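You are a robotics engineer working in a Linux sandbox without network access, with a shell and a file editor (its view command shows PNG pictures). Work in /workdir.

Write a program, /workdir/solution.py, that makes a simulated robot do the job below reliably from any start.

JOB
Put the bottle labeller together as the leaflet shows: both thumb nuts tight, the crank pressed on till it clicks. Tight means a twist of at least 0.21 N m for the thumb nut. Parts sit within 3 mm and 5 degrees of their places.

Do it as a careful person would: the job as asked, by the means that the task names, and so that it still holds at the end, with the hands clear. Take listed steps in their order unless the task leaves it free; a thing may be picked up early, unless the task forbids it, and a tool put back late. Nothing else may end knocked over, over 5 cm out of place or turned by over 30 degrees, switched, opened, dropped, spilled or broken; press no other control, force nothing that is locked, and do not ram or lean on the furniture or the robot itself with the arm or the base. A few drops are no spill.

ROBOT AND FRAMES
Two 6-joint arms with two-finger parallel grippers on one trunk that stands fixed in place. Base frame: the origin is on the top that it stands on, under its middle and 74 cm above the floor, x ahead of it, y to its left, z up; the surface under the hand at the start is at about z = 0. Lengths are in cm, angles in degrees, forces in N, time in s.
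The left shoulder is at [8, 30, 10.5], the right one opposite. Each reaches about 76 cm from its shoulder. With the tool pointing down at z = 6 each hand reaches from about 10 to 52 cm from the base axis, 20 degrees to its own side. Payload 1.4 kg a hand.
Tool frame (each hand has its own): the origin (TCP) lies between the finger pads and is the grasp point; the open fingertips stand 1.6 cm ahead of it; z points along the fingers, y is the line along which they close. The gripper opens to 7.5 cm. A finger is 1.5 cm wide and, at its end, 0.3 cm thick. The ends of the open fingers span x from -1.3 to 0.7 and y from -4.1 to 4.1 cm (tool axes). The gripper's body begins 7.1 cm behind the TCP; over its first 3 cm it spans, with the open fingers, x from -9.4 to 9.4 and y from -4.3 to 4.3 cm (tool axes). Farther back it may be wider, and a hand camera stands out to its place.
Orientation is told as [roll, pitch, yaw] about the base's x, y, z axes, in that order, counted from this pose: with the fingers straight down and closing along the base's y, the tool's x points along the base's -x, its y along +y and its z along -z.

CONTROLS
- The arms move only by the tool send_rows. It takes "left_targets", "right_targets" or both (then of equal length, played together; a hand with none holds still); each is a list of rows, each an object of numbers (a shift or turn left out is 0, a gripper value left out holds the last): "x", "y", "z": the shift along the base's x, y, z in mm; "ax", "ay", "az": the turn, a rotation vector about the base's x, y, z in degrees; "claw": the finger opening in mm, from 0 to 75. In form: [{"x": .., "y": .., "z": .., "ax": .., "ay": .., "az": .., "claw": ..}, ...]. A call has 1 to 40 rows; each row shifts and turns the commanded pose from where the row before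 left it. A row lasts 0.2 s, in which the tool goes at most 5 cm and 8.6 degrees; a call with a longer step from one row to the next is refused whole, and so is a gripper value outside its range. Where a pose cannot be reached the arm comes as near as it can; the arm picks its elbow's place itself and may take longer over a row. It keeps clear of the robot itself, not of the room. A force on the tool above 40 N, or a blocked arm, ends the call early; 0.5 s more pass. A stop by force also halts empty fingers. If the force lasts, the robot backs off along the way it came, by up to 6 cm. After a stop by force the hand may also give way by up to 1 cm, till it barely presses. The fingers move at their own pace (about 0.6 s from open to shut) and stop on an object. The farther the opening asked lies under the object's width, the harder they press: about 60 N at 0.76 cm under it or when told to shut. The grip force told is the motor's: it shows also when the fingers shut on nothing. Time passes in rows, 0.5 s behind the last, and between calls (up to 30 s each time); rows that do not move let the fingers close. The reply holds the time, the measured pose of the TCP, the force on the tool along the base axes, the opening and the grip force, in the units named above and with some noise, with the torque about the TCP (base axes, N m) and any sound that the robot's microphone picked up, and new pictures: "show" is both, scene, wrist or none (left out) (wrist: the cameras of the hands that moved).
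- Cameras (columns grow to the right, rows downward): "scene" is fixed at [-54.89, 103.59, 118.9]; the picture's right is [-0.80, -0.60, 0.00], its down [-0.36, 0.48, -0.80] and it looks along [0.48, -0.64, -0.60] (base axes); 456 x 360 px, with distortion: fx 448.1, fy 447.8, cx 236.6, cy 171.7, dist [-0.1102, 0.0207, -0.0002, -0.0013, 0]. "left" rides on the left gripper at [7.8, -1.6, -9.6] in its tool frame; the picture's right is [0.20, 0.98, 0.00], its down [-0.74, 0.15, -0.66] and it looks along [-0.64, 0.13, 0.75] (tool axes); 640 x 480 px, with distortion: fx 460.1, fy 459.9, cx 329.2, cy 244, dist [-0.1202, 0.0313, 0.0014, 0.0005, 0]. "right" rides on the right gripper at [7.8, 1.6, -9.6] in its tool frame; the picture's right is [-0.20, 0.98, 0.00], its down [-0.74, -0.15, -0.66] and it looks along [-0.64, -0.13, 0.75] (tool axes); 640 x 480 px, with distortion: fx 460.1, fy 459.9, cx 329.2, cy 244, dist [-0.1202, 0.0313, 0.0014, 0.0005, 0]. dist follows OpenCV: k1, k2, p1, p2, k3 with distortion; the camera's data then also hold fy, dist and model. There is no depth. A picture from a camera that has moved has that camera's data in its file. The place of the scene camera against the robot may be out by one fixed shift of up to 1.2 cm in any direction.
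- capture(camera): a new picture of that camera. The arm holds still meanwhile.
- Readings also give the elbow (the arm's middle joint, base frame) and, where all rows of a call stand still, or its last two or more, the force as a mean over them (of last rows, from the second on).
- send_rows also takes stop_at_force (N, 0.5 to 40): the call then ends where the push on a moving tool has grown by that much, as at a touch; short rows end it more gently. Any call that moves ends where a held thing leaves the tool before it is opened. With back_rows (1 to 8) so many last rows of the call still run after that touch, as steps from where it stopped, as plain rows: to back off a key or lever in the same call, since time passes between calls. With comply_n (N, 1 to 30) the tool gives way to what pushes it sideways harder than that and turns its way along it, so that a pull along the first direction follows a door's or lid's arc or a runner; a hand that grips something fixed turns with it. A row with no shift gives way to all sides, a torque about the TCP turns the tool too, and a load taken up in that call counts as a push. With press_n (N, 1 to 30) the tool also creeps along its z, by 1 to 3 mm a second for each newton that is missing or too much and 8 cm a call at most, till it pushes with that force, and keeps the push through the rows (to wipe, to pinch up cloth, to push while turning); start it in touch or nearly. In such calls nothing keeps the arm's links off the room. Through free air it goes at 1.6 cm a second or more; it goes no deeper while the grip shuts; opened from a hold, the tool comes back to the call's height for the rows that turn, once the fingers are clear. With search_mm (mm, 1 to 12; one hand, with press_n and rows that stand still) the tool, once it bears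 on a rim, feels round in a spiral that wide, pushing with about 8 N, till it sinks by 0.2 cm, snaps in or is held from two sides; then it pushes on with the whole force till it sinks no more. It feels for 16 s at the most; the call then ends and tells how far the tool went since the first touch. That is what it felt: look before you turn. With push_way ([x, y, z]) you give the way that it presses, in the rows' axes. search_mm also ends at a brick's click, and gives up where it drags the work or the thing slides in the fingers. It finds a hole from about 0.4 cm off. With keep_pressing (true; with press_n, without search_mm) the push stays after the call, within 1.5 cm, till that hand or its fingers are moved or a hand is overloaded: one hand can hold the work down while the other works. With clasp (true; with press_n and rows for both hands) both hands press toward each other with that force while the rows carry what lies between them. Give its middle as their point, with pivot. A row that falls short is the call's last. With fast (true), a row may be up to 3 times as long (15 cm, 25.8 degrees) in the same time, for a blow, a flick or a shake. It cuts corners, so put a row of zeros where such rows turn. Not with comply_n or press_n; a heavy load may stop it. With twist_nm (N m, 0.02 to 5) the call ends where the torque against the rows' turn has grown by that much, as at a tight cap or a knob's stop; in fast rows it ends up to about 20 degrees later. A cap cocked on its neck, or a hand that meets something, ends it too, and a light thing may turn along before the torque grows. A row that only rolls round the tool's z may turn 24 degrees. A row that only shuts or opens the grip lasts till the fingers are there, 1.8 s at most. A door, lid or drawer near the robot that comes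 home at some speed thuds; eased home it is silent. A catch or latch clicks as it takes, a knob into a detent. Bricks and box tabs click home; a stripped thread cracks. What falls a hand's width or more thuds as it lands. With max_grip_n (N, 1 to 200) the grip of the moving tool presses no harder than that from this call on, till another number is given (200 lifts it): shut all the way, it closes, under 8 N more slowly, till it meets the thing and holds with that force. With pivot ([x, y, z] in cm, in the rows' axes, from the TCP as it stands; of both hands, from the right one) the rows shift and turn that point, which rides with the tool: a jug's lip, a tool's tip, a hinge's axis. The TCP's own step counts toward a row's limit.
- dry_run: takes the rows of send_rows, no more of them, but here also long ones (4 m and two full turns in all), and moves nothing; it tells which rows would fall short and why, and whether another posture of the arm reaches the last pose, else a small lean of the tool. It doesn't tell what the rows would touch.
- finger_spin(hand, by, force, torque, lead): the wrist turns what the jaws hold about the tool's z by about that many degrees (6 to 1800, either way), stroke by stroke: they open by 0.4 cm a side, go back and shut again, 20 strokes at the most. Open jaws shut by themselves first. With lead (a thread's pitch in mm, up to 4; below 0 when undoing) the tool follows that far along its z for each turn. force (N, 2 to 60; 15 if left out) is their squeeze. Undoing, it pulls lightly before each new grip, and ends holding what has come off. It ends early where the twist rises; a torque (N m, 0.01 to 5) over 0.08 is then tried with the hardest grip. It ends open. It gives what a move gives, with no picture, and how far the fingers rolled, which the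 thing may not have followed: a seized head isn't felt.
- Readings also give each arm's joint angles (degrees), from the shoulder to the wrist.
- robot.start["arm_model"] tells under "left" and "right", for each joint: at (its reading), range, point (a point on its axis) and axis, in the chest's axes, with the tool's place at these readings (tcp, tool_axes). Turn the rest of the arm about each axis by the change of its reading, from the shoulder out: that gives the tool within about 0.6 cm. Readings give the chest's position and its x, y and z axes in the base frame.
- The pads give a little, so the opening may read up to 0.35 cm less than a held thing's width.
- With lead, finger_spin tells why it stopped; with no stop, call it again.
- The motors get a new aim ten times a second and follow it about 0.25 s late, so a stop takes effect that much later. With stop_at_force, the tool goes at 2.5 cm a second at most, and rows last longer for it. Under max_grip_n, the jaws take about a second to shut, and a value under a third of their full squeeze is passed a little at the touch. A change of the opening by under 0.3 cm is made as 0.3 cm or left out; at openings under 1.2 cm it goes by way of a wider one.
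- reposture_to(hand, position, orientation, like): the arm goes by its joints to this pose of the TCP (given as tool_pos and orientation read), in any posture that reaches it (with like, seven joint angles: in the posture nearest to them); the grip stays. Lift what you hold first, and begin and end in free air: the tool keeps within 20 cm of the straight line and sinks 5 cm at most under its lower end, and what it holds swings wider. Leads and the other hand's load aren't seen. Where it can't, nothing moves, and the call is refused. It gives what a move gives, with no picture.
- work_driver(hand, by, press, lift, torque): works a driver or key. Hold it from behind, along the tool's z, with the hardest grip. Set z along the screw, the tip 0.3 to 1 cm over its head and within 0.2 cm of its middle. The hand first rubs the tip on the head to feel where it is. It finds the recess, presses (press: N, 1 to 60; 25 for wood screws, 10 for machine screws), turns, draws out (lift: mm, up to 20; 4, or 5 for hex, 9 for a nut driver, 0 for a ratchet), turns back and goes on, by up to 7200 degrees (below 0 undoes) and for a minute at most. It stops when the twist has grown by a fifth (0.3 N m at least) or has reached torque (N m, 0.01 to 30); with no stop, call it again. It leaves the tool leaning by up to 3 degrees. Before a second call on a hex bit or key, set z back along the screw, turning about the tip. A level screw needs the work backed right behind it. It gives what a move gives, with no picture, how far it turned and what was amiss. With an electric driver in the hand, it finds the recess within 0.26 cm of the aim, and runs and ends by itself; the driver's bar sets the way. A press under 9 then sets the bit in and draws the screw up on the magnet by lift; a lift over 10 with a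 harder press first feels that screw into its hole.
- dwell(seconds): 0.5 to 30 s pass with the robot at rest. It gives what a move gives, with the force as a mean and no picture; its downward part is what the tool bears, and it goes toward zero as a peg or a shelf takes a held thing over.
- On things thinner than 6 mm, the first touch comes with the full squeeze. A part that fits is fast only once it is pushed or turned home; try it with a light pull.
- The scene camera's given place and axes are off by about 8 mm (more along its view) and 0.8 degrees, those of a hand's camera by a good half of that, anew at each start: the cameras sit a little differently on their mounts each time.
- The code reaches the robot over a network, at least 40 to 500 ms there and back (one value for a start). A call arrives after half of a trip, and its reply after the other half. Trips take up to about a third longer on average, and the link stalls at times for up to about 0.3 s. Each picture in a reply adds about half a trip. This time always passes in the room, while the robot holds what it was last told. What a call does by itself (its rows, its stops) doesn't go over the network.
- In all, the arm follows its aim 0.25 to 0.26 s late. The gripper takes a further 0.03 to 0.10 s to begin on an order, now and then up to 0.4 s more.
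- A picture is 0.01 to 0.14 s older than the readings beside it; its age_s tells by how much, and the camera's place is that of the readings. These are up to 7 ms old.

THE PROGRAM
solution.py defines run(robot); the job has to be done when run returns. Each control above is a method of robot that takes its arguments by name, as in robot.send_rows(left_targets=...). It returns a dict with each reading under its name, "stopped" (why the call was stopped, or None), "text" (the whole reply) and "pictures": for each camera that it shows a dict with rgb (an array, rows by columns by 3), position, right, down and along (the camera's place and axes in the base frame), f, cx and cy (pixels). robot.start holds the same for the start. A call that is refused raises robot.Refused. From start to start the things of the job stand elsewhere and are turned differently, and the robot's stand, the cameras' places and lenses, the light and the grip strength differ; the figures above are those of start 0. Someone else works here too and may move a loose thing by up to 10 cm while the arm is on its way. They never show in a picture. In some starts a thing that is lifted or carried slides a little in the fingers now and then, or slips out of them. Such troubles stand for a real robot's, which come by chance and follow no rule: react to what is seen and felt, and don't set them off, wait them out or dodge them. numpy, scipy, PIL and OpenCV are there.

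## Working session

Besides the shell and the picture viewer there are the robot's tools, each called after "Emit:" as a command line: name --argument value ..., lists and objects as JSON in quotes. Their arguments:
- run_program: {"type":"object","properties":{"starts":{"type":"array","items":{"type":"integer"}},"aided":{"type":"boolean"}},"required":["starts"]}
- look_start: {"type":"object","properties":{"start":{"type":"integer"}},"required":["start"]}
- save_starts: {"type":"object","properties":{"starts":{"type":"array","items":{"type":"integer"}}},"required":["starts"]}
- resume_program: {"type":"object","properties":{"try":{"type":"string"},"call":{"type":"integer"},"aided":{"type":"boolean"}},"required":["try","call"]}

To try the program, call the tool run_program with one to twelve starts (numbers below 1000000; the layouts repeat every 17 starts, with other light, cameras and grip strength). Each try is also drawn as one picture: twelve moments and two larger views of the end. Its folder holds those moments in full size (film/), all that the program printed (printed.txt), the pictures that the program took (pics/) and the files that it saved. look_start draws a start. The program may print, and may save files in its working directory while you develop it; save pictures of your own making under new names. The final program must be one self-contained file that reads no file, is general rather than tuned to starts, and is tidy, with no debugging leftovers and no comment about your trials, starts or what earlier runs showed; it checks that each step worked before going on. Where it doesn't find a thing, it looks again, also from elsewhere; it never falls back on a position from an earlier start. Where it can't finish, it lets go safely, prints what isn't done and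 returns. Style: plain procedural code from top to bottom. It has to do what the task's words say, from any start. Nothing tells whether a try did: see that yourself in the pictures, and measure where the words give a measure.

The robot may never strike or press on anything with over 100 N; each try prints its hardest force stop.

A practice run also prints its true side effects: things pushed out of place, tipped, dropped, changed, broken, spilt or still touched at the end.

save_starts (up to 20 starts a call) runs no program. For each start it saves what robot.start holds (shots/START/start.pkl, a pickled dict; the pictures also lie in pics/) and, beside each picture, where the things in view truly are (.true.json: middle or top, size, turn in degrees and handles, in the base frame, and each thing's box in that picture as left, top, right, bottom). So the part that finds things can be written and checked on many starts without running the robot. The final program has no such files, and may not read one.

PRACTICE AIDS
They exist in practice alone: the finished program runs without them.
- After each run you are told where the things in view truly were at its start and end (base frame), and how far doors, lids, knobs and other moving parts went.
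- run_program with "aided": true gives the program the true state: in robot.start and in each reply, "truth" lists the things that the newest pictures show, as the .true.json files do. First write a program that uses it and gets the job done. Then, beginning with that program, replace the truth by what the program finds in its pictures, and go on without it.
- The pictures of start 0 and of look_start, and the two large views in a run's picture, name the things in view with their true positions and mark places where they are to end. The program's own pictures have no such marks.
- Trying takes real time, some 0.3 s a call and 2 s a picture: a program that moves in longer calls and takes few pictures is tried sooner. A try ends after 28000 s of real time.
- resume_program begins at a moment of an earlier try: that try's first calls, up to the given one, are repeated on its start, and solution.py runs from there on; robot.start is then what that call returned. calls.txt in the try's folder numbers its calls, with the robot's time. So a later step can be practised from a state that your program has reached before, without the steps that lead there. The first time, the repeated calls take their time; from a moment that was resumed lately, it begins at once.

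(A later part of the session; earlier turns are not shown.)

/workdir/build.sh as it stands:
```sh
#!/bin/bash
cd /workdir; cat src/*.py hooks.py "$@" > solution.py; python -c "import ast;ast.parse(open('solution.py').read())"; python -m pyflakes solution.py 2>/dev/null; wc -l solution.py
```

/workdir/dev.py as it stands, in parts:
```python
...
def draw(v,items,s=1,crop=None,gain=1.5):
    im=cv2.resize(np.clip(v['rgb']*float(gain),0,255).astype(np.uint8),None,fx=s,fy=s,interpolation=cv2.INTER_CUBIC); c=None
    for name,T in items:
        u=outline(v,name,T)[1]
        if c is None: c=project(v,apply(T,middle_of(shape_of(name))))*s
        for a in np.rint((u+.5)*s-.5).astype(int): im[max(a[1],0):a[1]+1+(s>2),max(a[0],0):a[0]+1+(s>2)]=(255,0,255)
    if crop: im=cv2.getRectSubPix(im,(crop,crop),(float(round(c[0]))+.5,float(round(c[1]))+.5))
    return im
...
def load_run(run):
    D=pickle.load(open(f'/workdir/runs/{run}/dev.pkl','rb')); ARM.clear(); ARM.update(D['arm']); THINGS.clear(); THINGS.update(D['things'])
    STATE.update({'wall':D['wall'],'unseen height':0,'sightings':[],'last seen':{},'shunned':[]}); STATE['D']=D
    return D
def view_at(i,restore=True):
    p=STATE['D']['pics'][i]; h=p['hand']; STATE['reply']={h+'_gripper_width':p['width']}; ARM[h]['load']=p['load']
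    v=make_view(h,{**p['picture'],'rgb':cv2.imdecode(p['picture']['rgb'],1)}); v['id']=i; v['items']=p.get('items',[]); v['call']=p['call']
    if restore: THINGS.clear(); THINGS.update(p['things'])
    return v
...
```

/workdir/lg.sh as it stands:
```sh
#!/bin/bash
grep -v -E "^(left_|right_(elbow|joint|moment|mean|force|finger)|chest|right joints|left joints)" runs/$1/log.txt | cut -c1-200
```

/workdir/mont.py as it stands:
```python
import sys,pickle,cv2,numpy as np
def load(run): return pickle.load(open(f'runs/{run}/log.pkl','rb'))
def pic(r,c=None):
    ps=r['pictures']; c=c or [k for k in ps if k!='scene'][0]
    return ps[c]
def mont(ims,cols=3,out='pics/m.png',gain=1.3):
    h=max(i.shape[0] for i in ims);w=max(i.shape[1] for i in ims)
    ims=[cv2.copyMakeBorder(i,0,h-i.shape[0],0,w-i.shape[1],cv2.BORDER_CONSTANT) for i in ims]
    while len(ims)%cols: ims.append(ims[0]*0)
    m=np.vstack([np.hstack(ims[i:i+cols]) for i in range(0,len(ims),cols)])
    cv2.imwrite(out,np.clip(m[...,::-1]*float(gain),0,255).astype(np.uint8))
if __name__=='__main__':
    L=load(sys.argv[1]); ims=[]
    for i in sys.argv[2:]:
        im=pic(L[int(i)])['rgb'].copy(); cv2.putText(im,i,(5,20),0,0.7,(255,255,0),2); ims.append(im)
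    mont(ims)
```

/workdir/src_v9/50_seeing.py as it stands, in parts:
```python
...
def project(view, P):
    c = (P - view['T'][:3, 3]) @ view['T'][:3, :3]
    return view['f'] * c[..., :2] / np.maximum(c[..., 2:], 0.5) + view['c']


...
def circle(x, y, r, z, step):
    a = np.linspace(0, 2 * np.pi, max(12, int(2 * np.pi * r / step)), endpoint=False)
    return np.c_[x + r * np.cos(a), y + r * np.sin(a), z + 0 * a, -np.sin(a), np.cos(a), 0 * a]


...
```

```bash
cd /workdir && cp solution.py final_v1.py && ls runs/027_start901 runs/027_start901/pics | tail -50 | tr '\n' ' '; tail -150 runs/027_start901/calls.txt | cut -c1-150 | awk '{print $1,$2,$3,$4,$5}' | tr '\n' ';' | cut -c1-6000
```

```text
753_right.json 753_right.png 759_right.json 759_right.png 771_right.json 771_right.png 774_right.json 774_right.png 789_right.json 789_right.png 791_right.json 791_right.png 793_right.json 793_right.png 799_right.json 799_right.png 895_right.json 895_right.png 899_right.json 899_right.png 901_right.json 901_right.png 903_right.json 903_right.png 906_right.json 906_right.png 908_right.json 908_right.png 914_right.json 914_right.png 926_right.json 926_right.png 929_right.json 929_right.png 940_right.json 940_right.png 956_left.json 956_left.png 958_left.json 958_left.png 960_left.json 960_left.png 965_right.json 965_right.png 977_right.json 977_right.png 980_right.json 980_right.png 998_right.json 998_right.png 941 1879.7 s capture ;942 1885.2 s send_rows ;943 1885.2 s capture ;944 1889.9 s send_rows ;945 1889.9 s capture ;946 1896.3 s send_rows ;947 1896.4 s capture ;948 1898.3 s send_rows ;949 1901.1 s send_rows ;950 1901.9 s send_rows ;951 1902.8 s send_rows ;952 1902.8 s capture ;953 1903.7 s send_rows ;954 1904.6 s send_rows ;955 1905.6 s send_rows ;956 1906.6 s send_rows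 ;957 1907.5 s send_rows ;958 1908.3 s send_rows ;959 1910.1 s send_rows ;960 1911.6 s send_rows ;961 1916.4 s send_rows ;962 1917.2 s send_rows ;963 1918.1 s send_rows ;964 1918.1 s capture ;965 1919.2 s send_rows ;966 1920.0 s send_rows ;967 1920.0 s capture ;968 1921.0 s send_rows ;969 1921.8 s send_rows ;970 1922.6 s send_rows ;971 1923.3 s send_rows ;972 1924.1 s send_rows ;973 1924.9 s send_rows ;974 1925.8 s send_rows ;975 1926.6 s send_rows ;976 1927.5 s send_rows ;977 1928.6 s send_rows ;978 1929.5 s send_rows ;979 1930.5 s send_rows ;980 1931.7 s send_rows ;981 1932.7 s send_rows ;982 1933.6 s send_rows ;983 1934.8 s send_rows ;984 1935.8 s send_rows ;985 1936.7 s send_rows ;986 1937.7 s send_rows ;987 1938.5 s send_rows ;988 1939.4 s send_rows ;989 1940.4 s send_rows ;990 1941.4 s send_rows ;991 1942.7 s send_rows ;992 1944.3 s send_rows ;993 1946.7 s send_rows ;994 1947.9 s send_rows ;995 1947.9 s capture ;996 1952.2 s send_rows ;997 1952.3 s capture ;998 1957.7 s send_rows ;999 1957.8 s capture ;1000 1964.9 s send_rows ;1001 1965.0 s capture ;1002 1973.6 s send_rows ;1003 1976.8 s send_rows ;1004 1976.8 s capture ;1005 1980.6 s send_rows ;1006 1980.7 s capture ;1007 1986.7 s send_rows ;1008 1988.0 s send_rows ;1009 1989.2 s send_rows ;1010 1990.5 s send_rows ;1011 1991.7 s send_rows ;1012 1993.4 s send_rows ;1013 1993.4 s capture ;1014 1996.8 s send_rows ;1015 1996.9 s capture ;1016 1999.1 s send_rows ;1017 1999.2 s capture ;1018 2005.3 s send_rows ;1019 2013.9 s send_rows ;1020 2014.6 s send_rows ;1021 2015.6 s send_rows ;1022 2015.7 s capture ;1023 2016.8 s send_rows ;1024 2017.8 s send_rows ;1025 2018.9 s send_rows ;1026 2019.9 s send_rows ;1027 2020.7 s send_rows ;1028 2021.4 s send_rows ;1029 2023.2 s send_rows ;1030 2024.6 s send_rows ;1031 2029.7 s send_rows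 ;1032 2030.9 s send_rows ;1033 2032.3 s send_rows ;1034 2033.5 s send_rows ;1035 2039.7 s send_rows ;1036 2041.1 s send_rows ;1037 2041.1 s capture ;1038 2043.7 s send_rows ;1039 2043.8 s capture ;1040 2048.6 s send_rows ;1041 2048.7 s capture ;1042 2054.0 s send_rows ;1043 2062.6 s send_rows ;1044 2063.9 s send_rows ;1045 2064.7 s send_rows ;1046 2065.5 s send_rows ;1047 2065.5 s capture ;1048 2067.0 s send_rows ;1049 2068.3 s send_rows ;1050 2069.5 s send_rows ;1051 2070.9 s send_rows ;1052 2072.1 s send_rows ;1053 2080.4 s send_rows ;1054 2081.6 s send_rows ;1055 2081.6 s capture ;1056 2084.5 s send_rows ;1057 2084.5 s capture ;1058 2086.5 s send_rows ;1059 2086.6 s capture ;1060 2092.0 s send_rows ;1061 2093.4 s send_rows ;1062 2094.6 s send_rows ;1063 2095.9 s send_rows ;1064 2097.1 s send_rows ;1065 2098.5 s send_rows ;1066 2098.6 s capture ;1067 2104.6 s send_rows ;1068 2104.7 s capture ;1069 2113.3 s send_rows ;1070 2115.1 s send_rows ;1071 2115.2 s capture ;1072 2120.5 s send_rows ;1073 2129.4 s send_rows ;1074 2133.4 s send_rows ;1075 2134.3 s send_rows ;1076 2135.3 s send_rows ;1077 2135.4 s capture ;1078 2136.4 s send_rows ;1079 2137.5 s send_rows ;1080 2138.4 s send_rows ;1081 2139.4 s send_rows ;1082 2140.2 s send_rows ;1083 2141.0 s send_rows ;1084 2142.7 s send_rows ;1085 2144.5 s send_rows ;1086 2146.1 s send_rows ;1087 2147.3 s send_rows ;1088 2148.6 s send_rows ;1089 2154.8 s send_rows ;1090 2156.0 s send_rows ;
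```

View /workdir/runs/027_start901/film.png

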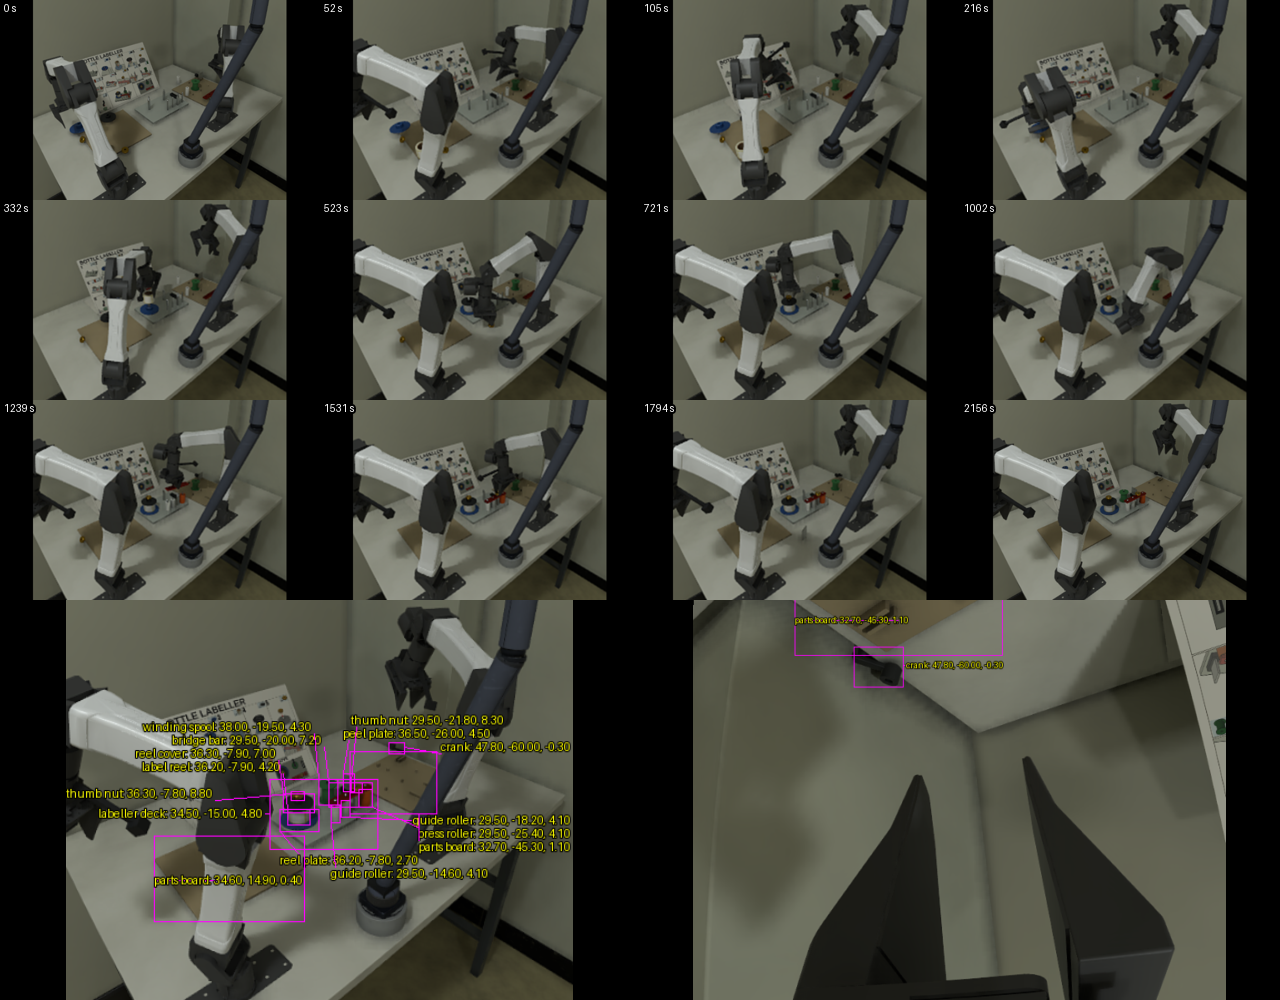

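```bash
cd /workdir && ls runs/027_start901/pics/*.png | sed 's/.*\///' | sort -n | tail -32 | tr '\n' ' '; python - <<'EOF'
import glob,cv2,numpy as np,os
fs=sorted(glob.glob('runs/027_start901/pics/*.png'),key=lambda f:int(os.path.basename(f).split('_')[0]))[-16:]
ims=[]
for f in fs:
    im=cv2.imread(f); im=np.clip(255*(im/255.)**0.6,0,255).astype(np.uint8); im=cv2.resize(im,(440,330)); cv2.putText(im,os.path.basename(f),(5,20),0,0.6,(0,255,255),2); ims.append(im)
cv2.imwrite('pics/m.png',np.vstack([np.hstack(ims[i:i+4]) for i in range(0,16,4)]))
EOF
```

```text
977_right.png 980_right.png 998_right.png 1000_right.png 1002_right.png 1004_right.png 1007_right.png 1009_right.png 1014_right.png 1026_right.png 1029_right.png 1057_right.png 1059_right.png 1061_right.png 1063_right.png 1066_right.png 1068_right.png 1076_right.png 1078_right.png 1080_right.png 1085_right.png 1100_right.png 1102_right.png 1104_right.png 1110_right.png 1118_right.png 1120_right.png 1122_right.png 1130_right.png 1132_right.png 1135_right.png 1141_right.png 
```

View /workdir/pics/m.png

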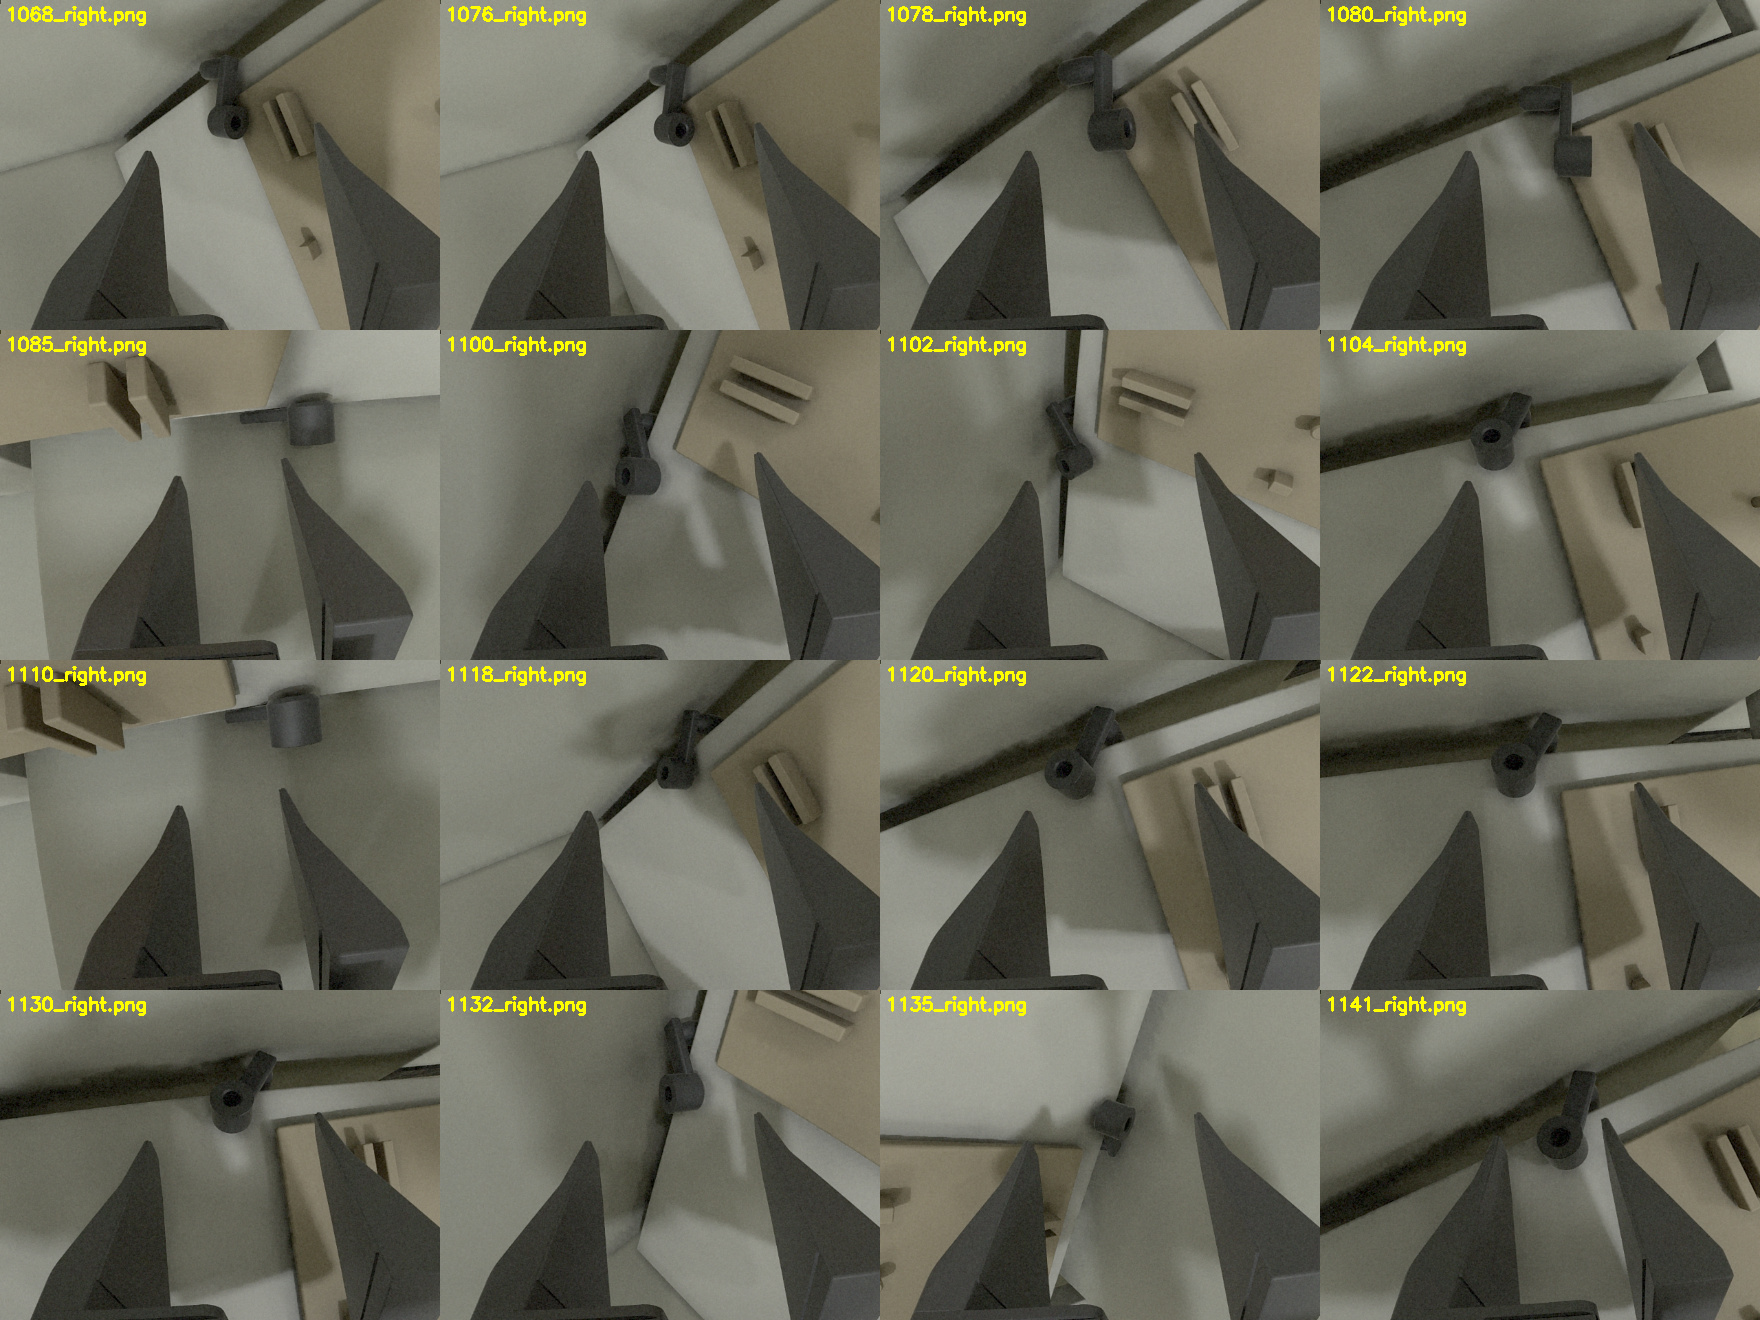

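```bash
cd /workdir && ls runs/027_start901; ls runs/027_start901/film; cat runs/027_start901/pics/1085_right.json; echo; cat runs/027_start901/pics/1080_right.json; echo; cat dev.py | head -50; cat t38.py | head -50
```

```text
calls.txt
film
film.png
pics
printed.txt
solution.py
00_0s.png
01_52s.png
02_105s.png
03_216s.png
04_332s.png
05_523s.png
06_721s.png
07_1002s.png
08_1239s.png
09_1531s.png
10_1794s.png
11_2156s.png
{"position": [43.35, -44.2, 6.31], "right": [0.9903, 0.0317, 0.1359], "down": [-0.1331, -0.0783, 0.988], "along": [0.042, -0.9965, -0.0734], "f": 460.1, "cx": 329.2, "cy": 244.0, "fy": 459.9, "dist": [-0.1202, 0.0313, 0.0014, 0.0005, 0], "model": "radial", "age_s": 0.047}
{"position": [47.15, -53.26, 19.87], "right": [-0.9329, 0.3578, -0.0425], "down": [0.3604, 0.9264, -0.11], "along": [-0.0, -0.1179, -0.993], "f": 460.1, "cx": 329.2, "cy": 244.0, "fy": 459.9, "dist": [-0.1202, 0.0313, 0.0014, 0.0005, 0], "model": "radial", "age_s": 0.022}
import glob,pickle,cv2,numpy as np
from mont import mont
np.set_printoptions(precision=2,suppress=True,linewidth=200)
for f in sorted(glob.glob('/workdir/src/*.py')): exec(compile(open(f).read(),f,'exec'))
def draw(v,items,s=1,crop=None,gain=1.5):
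    im=cv2.resize(np.clip(v['rgb']*float(gain),0,255).astype(np.uint8),None,fx=s,fy=s,interpolation=cv2.INTER_CUBIC); c=None
    for name,T in items:
        u=outline(v,name,T)[1]
        if c is None: c=project(v,apply(T,middle_of(shape_of(name))))*s
        for a in np.rint((u+.5)*s-.5).astype(int): im[max(a[1],0):a[1]+1+(s>2),max(a[0],0):a[0]+1+(s>2)]=(255,0,255)
    if crop: im=cv2.getRectSubPix(im,(crop,crop),(float(round(c[0]))+.5,float(round(c[1]))+.5))
    return im
def explore_views(run):
    L=pickle.load(open(f'/workdir/runs/{run}/log.pkl','rb')); THINGS.clear()
    STATE.update({'reply':L[0],'wall':-59,'unseen height':0})
    for h in('right','left'): set_up_arm(h,L[0])
    V=[]
    for r in L[1:]:
        STATE['reply']=r['read']; h=r['hand']; v=make_view(h,r['pictures'][h]); v.update(tag=r['tag'],of=r.get('of'),truth=r['truth'])
        if r['tag']=='park': ARM[h]['mount'],s=fit_mount(v); place_view(v); print(h,'mount',s.round(2),change(ARM[h]['told'],ARM[h]['mount'],ARM[h]['told'][:3,3]))
        V.append(v)
    return L,V
def calibrated(run):
    L,V=explore_views(run); A,T=pickle.load(open(f'/workdir/runs/{run}/cal.pkl','rb')); ARM.update(A); THINGS.update(T)
    for v in V: place_view(v)
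    return L,V
def note(*a,**k): pass
def load_run(run):
    D=pickle.load(open(f'/workdir/runs/{run}/dev.pkl','rb')); ARM.clear(); ARM.update(D['arm']); THINGS.clear(); THINGS.update(D['things'])
    STATE.update({'wall':D['wall'],'unseen height':0,'sightings':[],'last seen':{},'shunned':[]}); STATE['D']=D
    return D
def view_at(i,restore=True):
    p=STATE['D']['pics'][i]; h=p['hand']; STATE['reply']={h+'_gripper_width':p['width']}; ARM[h]['load']=p['load']
    v=make_view(h,{**p['picture'],'rgb':cv2.imdecode(p['picture']['rgb'],1)}); v['id']=i; v['items']=p.get('items',[]); v['call']=p['call']
    if restore: THINGS.clear(); THINGS.update(p['things'])
    return v
def show(run,ids,cols=3,s=1,crop=None,allthings=False,gain=1.4,plain=False):
    load_run(run); ims=[]
    for i in ids:
        v=view_at(i); it=list(THINGS.items()) if allthings else v['items']
        if crop and not it: it=[('deck',THINGS['deck'])]
        im=draw(v,[] if plain else it,s,crop,gain) if s>=1 else cv2.resize(draw(v,it,1,None,gain),None,fx=s,fy=s,interpolation=cv2.INTER_AREA)
        cv2.putText(im,str(i),(5,20),0,.7,(255,255,0),2); ims.append(im)
    mont(ims,cols,gain=1)
_make_view0=make_view
def make_view(hand,picture):
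    v=_make_view0(hand,picture); f,cx,cy=picture['f'],picture['cx'],picture['cy']
    mx,my=cv2.initUndistortRectifyMap(np.array([[f,0,cx],[0,picture['fy'],cy],[0,0,1]]),np.array(picture['dist']),None,np.array([[f,0,cx+30],[0,f,cy+25],[0,0,1]]),(WIDTH,HEIGHT),cv2.CV_32FC1)
    v['rgb']=cv2.remap(picture['rgb'],mx,my,cv2.INTER_CUBIC,borderMode=cv2.BORDER_REPLICATE); return v
from dev import *
import sys
def at_call(D,n):
    e=D['log'][n-1]; assert e['n']==n
    r=[x['reply'] for x in D['log'][:n] if 'right_tool_pos' in x['reply']][-1]; STATE['reply']=r
    for h in ARM: ARM[h]['aim']=D['log'][min(n,len(D['log'])-1)]['aim'][h]
    p=[p for p in D['pics'] if p['call']<=n][-1]; THINGS.clear(); THINGS.update(p['things']); return r
def parts(hand,q,width,load=None):
    balls=hand_balls(hand,width); P=apply(true_pose(hand,q),balls[:,:3]); _,links,axes=forward(hand,q); out={}
    out['room']=(gap_to_room(P)-balls[:,3]).min()
    for n,T in THINGS.items(): out[n]=(gap_to_shape(shape_of(n),apply(inv(T),P))-balls[:,3]).min()
    out['table']=(P[:,2]-balls[:,3]).min()
    m=np.array([links[3],links[4]-6*axes[4]]); out['motors room']=gap_to_room(m).min()-4.8; out['motors things']=gap_to_things(m).min()-4.8
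    return {k:round(float(v),1) for k,v in out.items() if v<4}
if __name__=='__main__':
    D=load_run(sys.argv[1]); hand=sys.argv[2]; print('wall',STATE['wall'])
    for n in map(int,sys.argv[3:]):
        r=at_call(D,n); q=joints(hand); print(n,D['log'][n-1]['control'],'q',np.degrees(q).round(),'aim',np.degrees(ARM[hand]['aim']).round(),'tcp',true_pose(hand)[:3,3].round(1),'z',true_pose(hand)[:3,2].round(2),'F',r[hand+'_force'],parts(hand,q,opening(hand)))
        print('    links',forward(hand,q)[1][2:5].round(1).tolist(),'cam',(true_pose(hand)@ARM[hand]['mount'])[:3,3].round(1))
```

```bash
cd /workdir; cat resume.py; for r in runs/026_* runs/025_*; do python - $r <<'EOF'
import pickle,sys
D=pickle.load(open(sys.argv[1]+'/dev.pkl','rb')); print(sys.argv[1], int(sys.argv[1].split('start')[1])%17, round(D['wall'],1), D['things']['right board'][:2,3].round(1))
EOF
done
```

```text
import sys,pickle,zlib,base64,subprocess
run,name=sys.argv[1:3]; extra=sys.argv[3:]
S=pickle.load(open(f'/workdir/runs/{run}/dev.pkl','rb'))['snap']
key=[k for k in S if k[0]==name or str(k[1])==name][0]
open('/tmp/res.py','w').write('_RESUME = %r\n'%((key[0],key[1],base64.b64encode(zlib.compress(S[key])).decode()),)+'\n'.join(extra)+'\n')
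subprocess.run(['./build.sh','/tmp/res.py']); print('resume at call',key)
runs/026_start816 0 -60.5 [ 33.  -45.5]
runs/026_start819 3 -60.0 [ 34.5 -44.2]
runs/026_start820 4 -63.8 [ 34.3 -44.3]
runs/026_start823 7 -64.5 [ 32.1 -44.5]
runs/026_start825 9 -60.0 [ 35.1 -44.2]
runs/026_start826 10 -60.0 [ 34.1 -44.2]
runs/026_start827 11 -62.4 [ 30.  -48.1]
runs/026_start829 13 -65.7 [ 32.7 -50.5]
runs/026_start830 14 -60.0 [ 34.1 -44.5]
runs/026_start831 15 -64.4 [ 35.1 -43.5]
runs/025_start714 0 -60.4 [ 32.9 -45.5]
runs/025_start715 1 -60.6 [ 33.2 -45.3]
runs/025_start716 2 -60.0 [ 32.1 -44.7]
runs/025_start719 5 -65.6 [ 31.3 -50.6]
runs/025_start720 6 -61.3 [ 32.5 -45.3]
runs/025_start722 8 -60.0 [ 34.9 -44.3]
runs/025_start725 11 -62.3 [ 30.  -47.8]
runs/025_start726 12 -60.6 [ 35.8 -43.4]
runs/025_start727 13 -65.7 [ 32.8 -50.5]
runs/025_start730 16 -60.0 [ 33.8 -45.4]
```

```bash
cd /workdir && ./lg.sh 026_start816 | awk '($1>=958 && $1<=1003) || /found crank/ || / locate crank/' | cut -c1-200; cat > t80.py <<'EOF'
from dev import *
import sys
run=sys.argv[1]; D=load_run(run); ims=[]
for i in map(int,sys.argv[2:]):
    v=view_at(i); im=draw(v,v['items'],1,None,1.6)
    for y,c in zip((-58,-59,-60,-61,-62,-63,-64,-65,-66),[(255,0,0),(255,255,0),(0,255,0),(0,255,255),(0,0,255)]*2):
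        P=np.array([(x,y,0) for x in np.arange(26,70,1.0)]); P=P[(P-v['T'][:3,3])@v['T'][:3,2]>3]
        for u in project(v,P): cv2.circle(im,tuple(int(a) for a in u),1,c,-1)
    cv2.putText(im,str(i),(5,20),0,.7,(255,255,0),2); ims.append(im)
mont(ims,2,gain=1)
EOF
```

```text
  57    140 found crank score=0.43 at=[47.21 -60.42 1.64]
  65    202 locate crank score=0.42 moved=[-1.0 1.0 2.5 -4.5 6.5 3.2] pic27
 958   2043 follow deck share=0.66 count=512 moved=[0.4 1.1 -0.4 -0.0 -0.0 0.7]
 958   2043 follow right board share=0.70 count=214 moved=[-0.2 -0.4 -0.1 -0.0 0.0 0.2]
 958   2043 follow left board share=0.90 count=157 moved=[1.4 -3.1 0.1 0.0 0.0 -0.3]
 958   2043 pinned winding spool free=0.68 score=0.68 off=[0.06 -0.04 0.00]
 958   2043 locate winding spool score=0.68 moved=[-2.2 -2.5 0.8 -0.3 0.6 -1.2] pic155
 958   2043 bore winding spool clear=[21.36 20.12 18.44 16.66 18.28 17.54 19.03 20.09 22.80 25.38 26.82 28.49 32.31 36.46 37.66 37.11 36.77 35.16 35.11 31.80 28.04 25.32 23.90 22.00 20.98 20.14 20.20 
 958   2043 check winding spool beside=0.02 over=-0.02 lean=0.10
 958   2043 mount crank real=1494.30
 964   2063 follow right board share=0.69 count=180 moved=[-0.7 -0.9 1.0 -0.0 -0.0 -0.0]
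 964   2063 locate crank score=0.38 moved=[1.7 0.5 -4.6 -8.9 -1.0 -4.0] pic158
 979   2101 search crank score=0.51 at=[45.02 -55.72 2.26]
 986   2136 follow right board share=0.81 count=196 moved=[0.5 -0.6 0.8 -0.0 -0.0 -0.3]
 986   2136 locate crank score=0.47 moved=[-0.4 -0.0 -0.8 2.8 2.8 1.6] pic168
 986   2136 check crank beside=38.39 over=-7.15 lean=94.77
 986   2136 plan crank hand=right final=False pinch=False costs=[1.32 1.19 0.63] tilts=[35.43 35.71] at=[46.35 -58.21 2.34]
 991   2160 approach crank score=0.56 moved=[-1.1 2.0 0.1 -0.2 -0.3 -0.2] pic171
 998   2169 closed crank width=2.04 off=[-0.07 -0.00 0.07] force=60.30
1002   2182 load crank share=0.60 moved=[0.6 0.6 0.8 0.1 -19.3 0.1] pic172
1002   2182 room crank margin=9.24 gap=-2.61
1002   2182 trouble  text=the crank has moved too far in the fingers | None
1028   2237 locate crank score=0.63 moved=[0.2 3.0 -4.0 -5.7 -1.2 -2.0] pic174
1059   2308 locate crank score=0.60 moved=[-1.2 -0.4 -2.9 6.0 -7.9 2.1] pic179
1109   2394 locate crank score=0.64 moved=[0.8 -3.1 -1.8 -0.4 5.7 1.7] pic185
1144   2446 locate crank score=0.60 moved=[-2.0 -0.3 3.7 0.2 -4.4 -0.1] pic192
```

```bash
cd /workdir && python t80.py 026_start816 158 159 168 169 170 171
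```

```text
(no output)
```

View /workdir/pics/m.png

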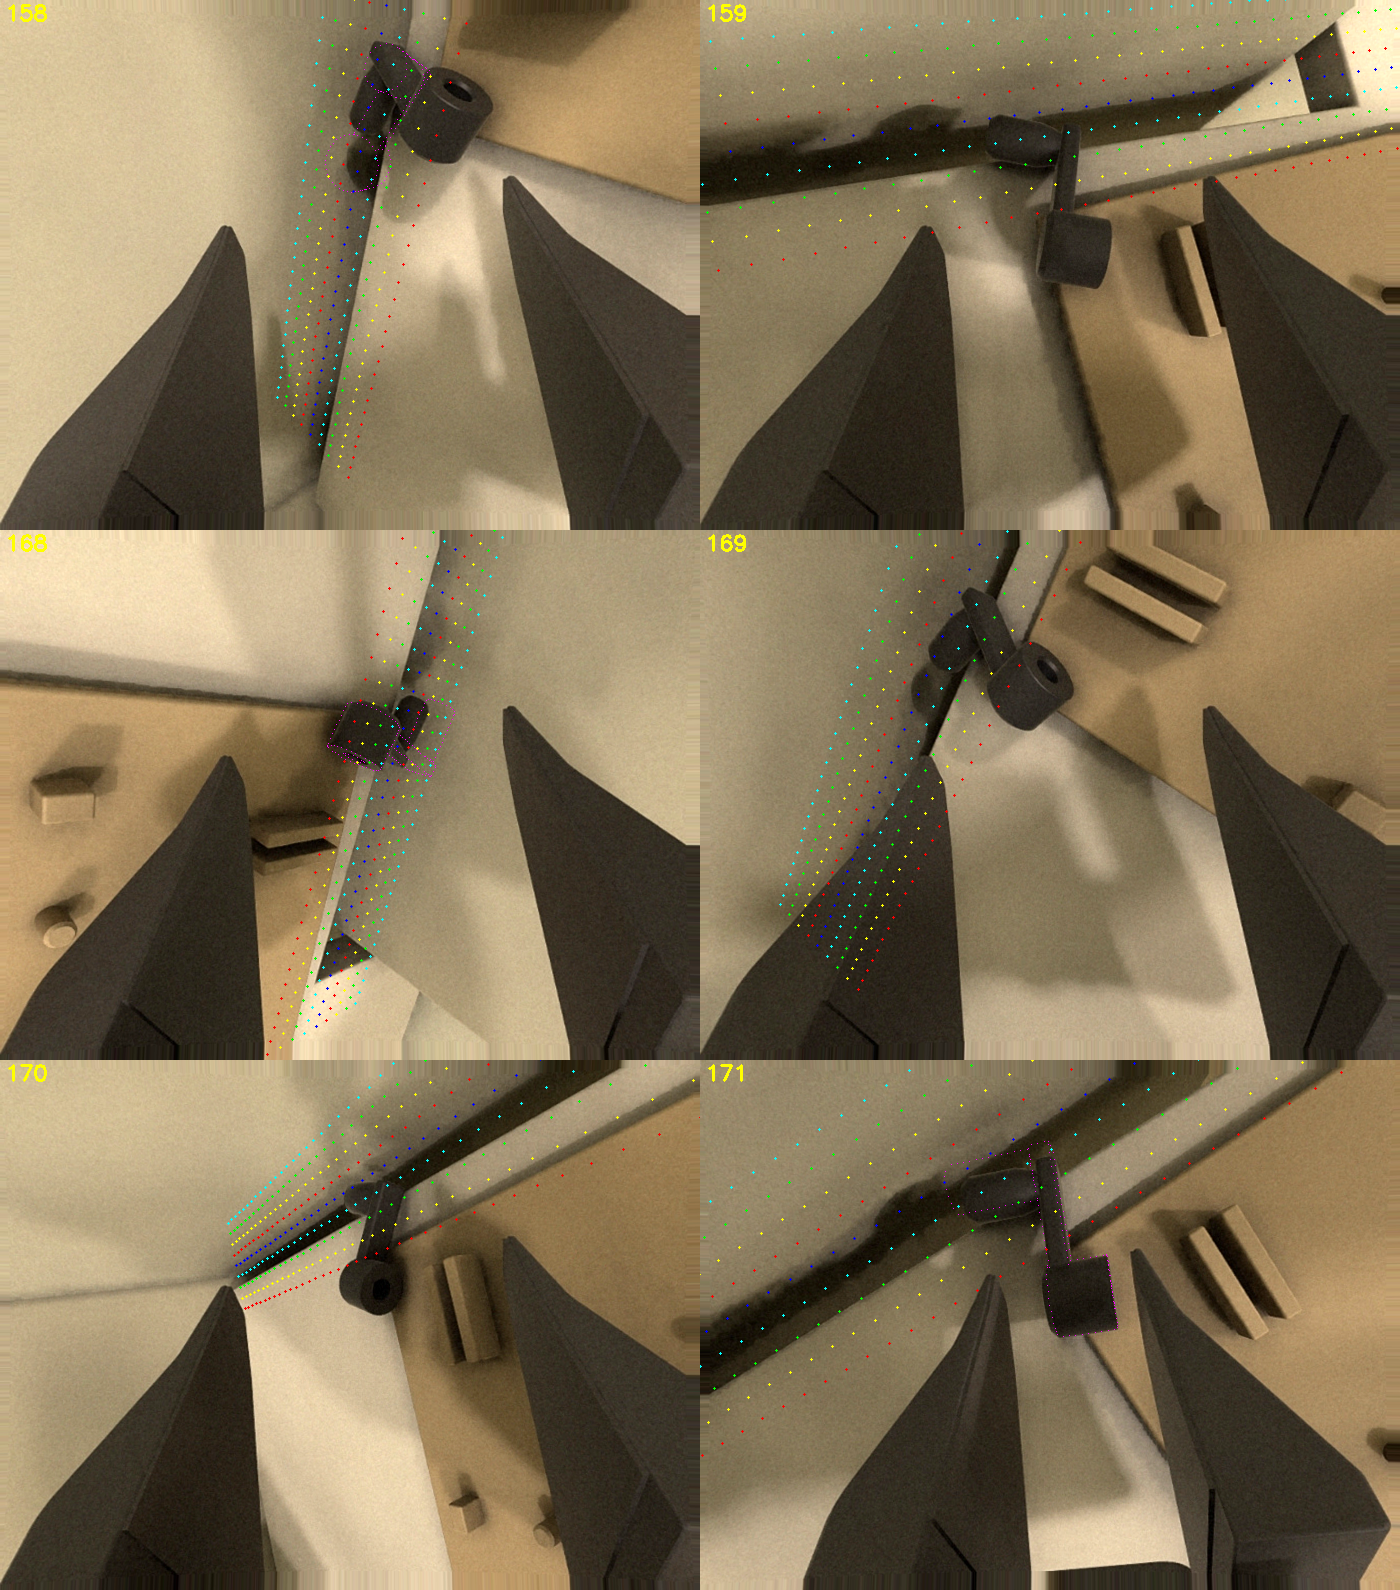

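```bash
cd /workdir && grep -h "no longer where" runs/*/log.txt | cut -c1-120 | head -20; cat > only.py <<'EOF'


_mount2 = mount
def mount(name):
    if 'reel' in name or 'nut' in name: return
    _mount2(name)
EOF
./build.sh only.py; python -c "print([n%17 for n in (901,918,935,952,969,986,1003,1020)])"
```

```text
 602   1469 trouble press roller text=the press roller is no longer where it was | None
 618   1502 trouble press roller text=the press roller is no longer where it was | None
 784   1887 trouble peel plate text=the peel plate is no longer where it was | None
 124    274 trouble  text=the label reel is no longer where it was | None
1533   2781 trouble  text=the deck is no longer where it was | None
 125    284 trouble  text=the label reel is no longer where it was | None
 225    500 trouble  text=the thumb nut 1 is no longer where it was | None
1156   2528 trouble  text=the crank is no longer where it was | None
 128    310 trouble  text=the label reel is no longer where it was | None
 910   2008 trouble  text=the peel plate is no longer where it was | None
 426    948 trouble  text=the guide roller 2 is no longer where it was | None
1357   3205 trouble  text=the peel plate is no longer where it was | None
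1307   2567 trouble  text=the peel plate is no longer where it was | None
1806   4456 trouble  text=the peel plate is no longer where it was | None
1872   4604 trouble  text=the peel plate is no longer where it was | None
 863   1815 trouble  text=the thumb nut 2 is no longer where it was | None
1039   2192 trouble  text=the peel plate is no longer where it was | None
2163 solution.py
[0, 0, 0, 0, 0, 0, 0, 0]
```

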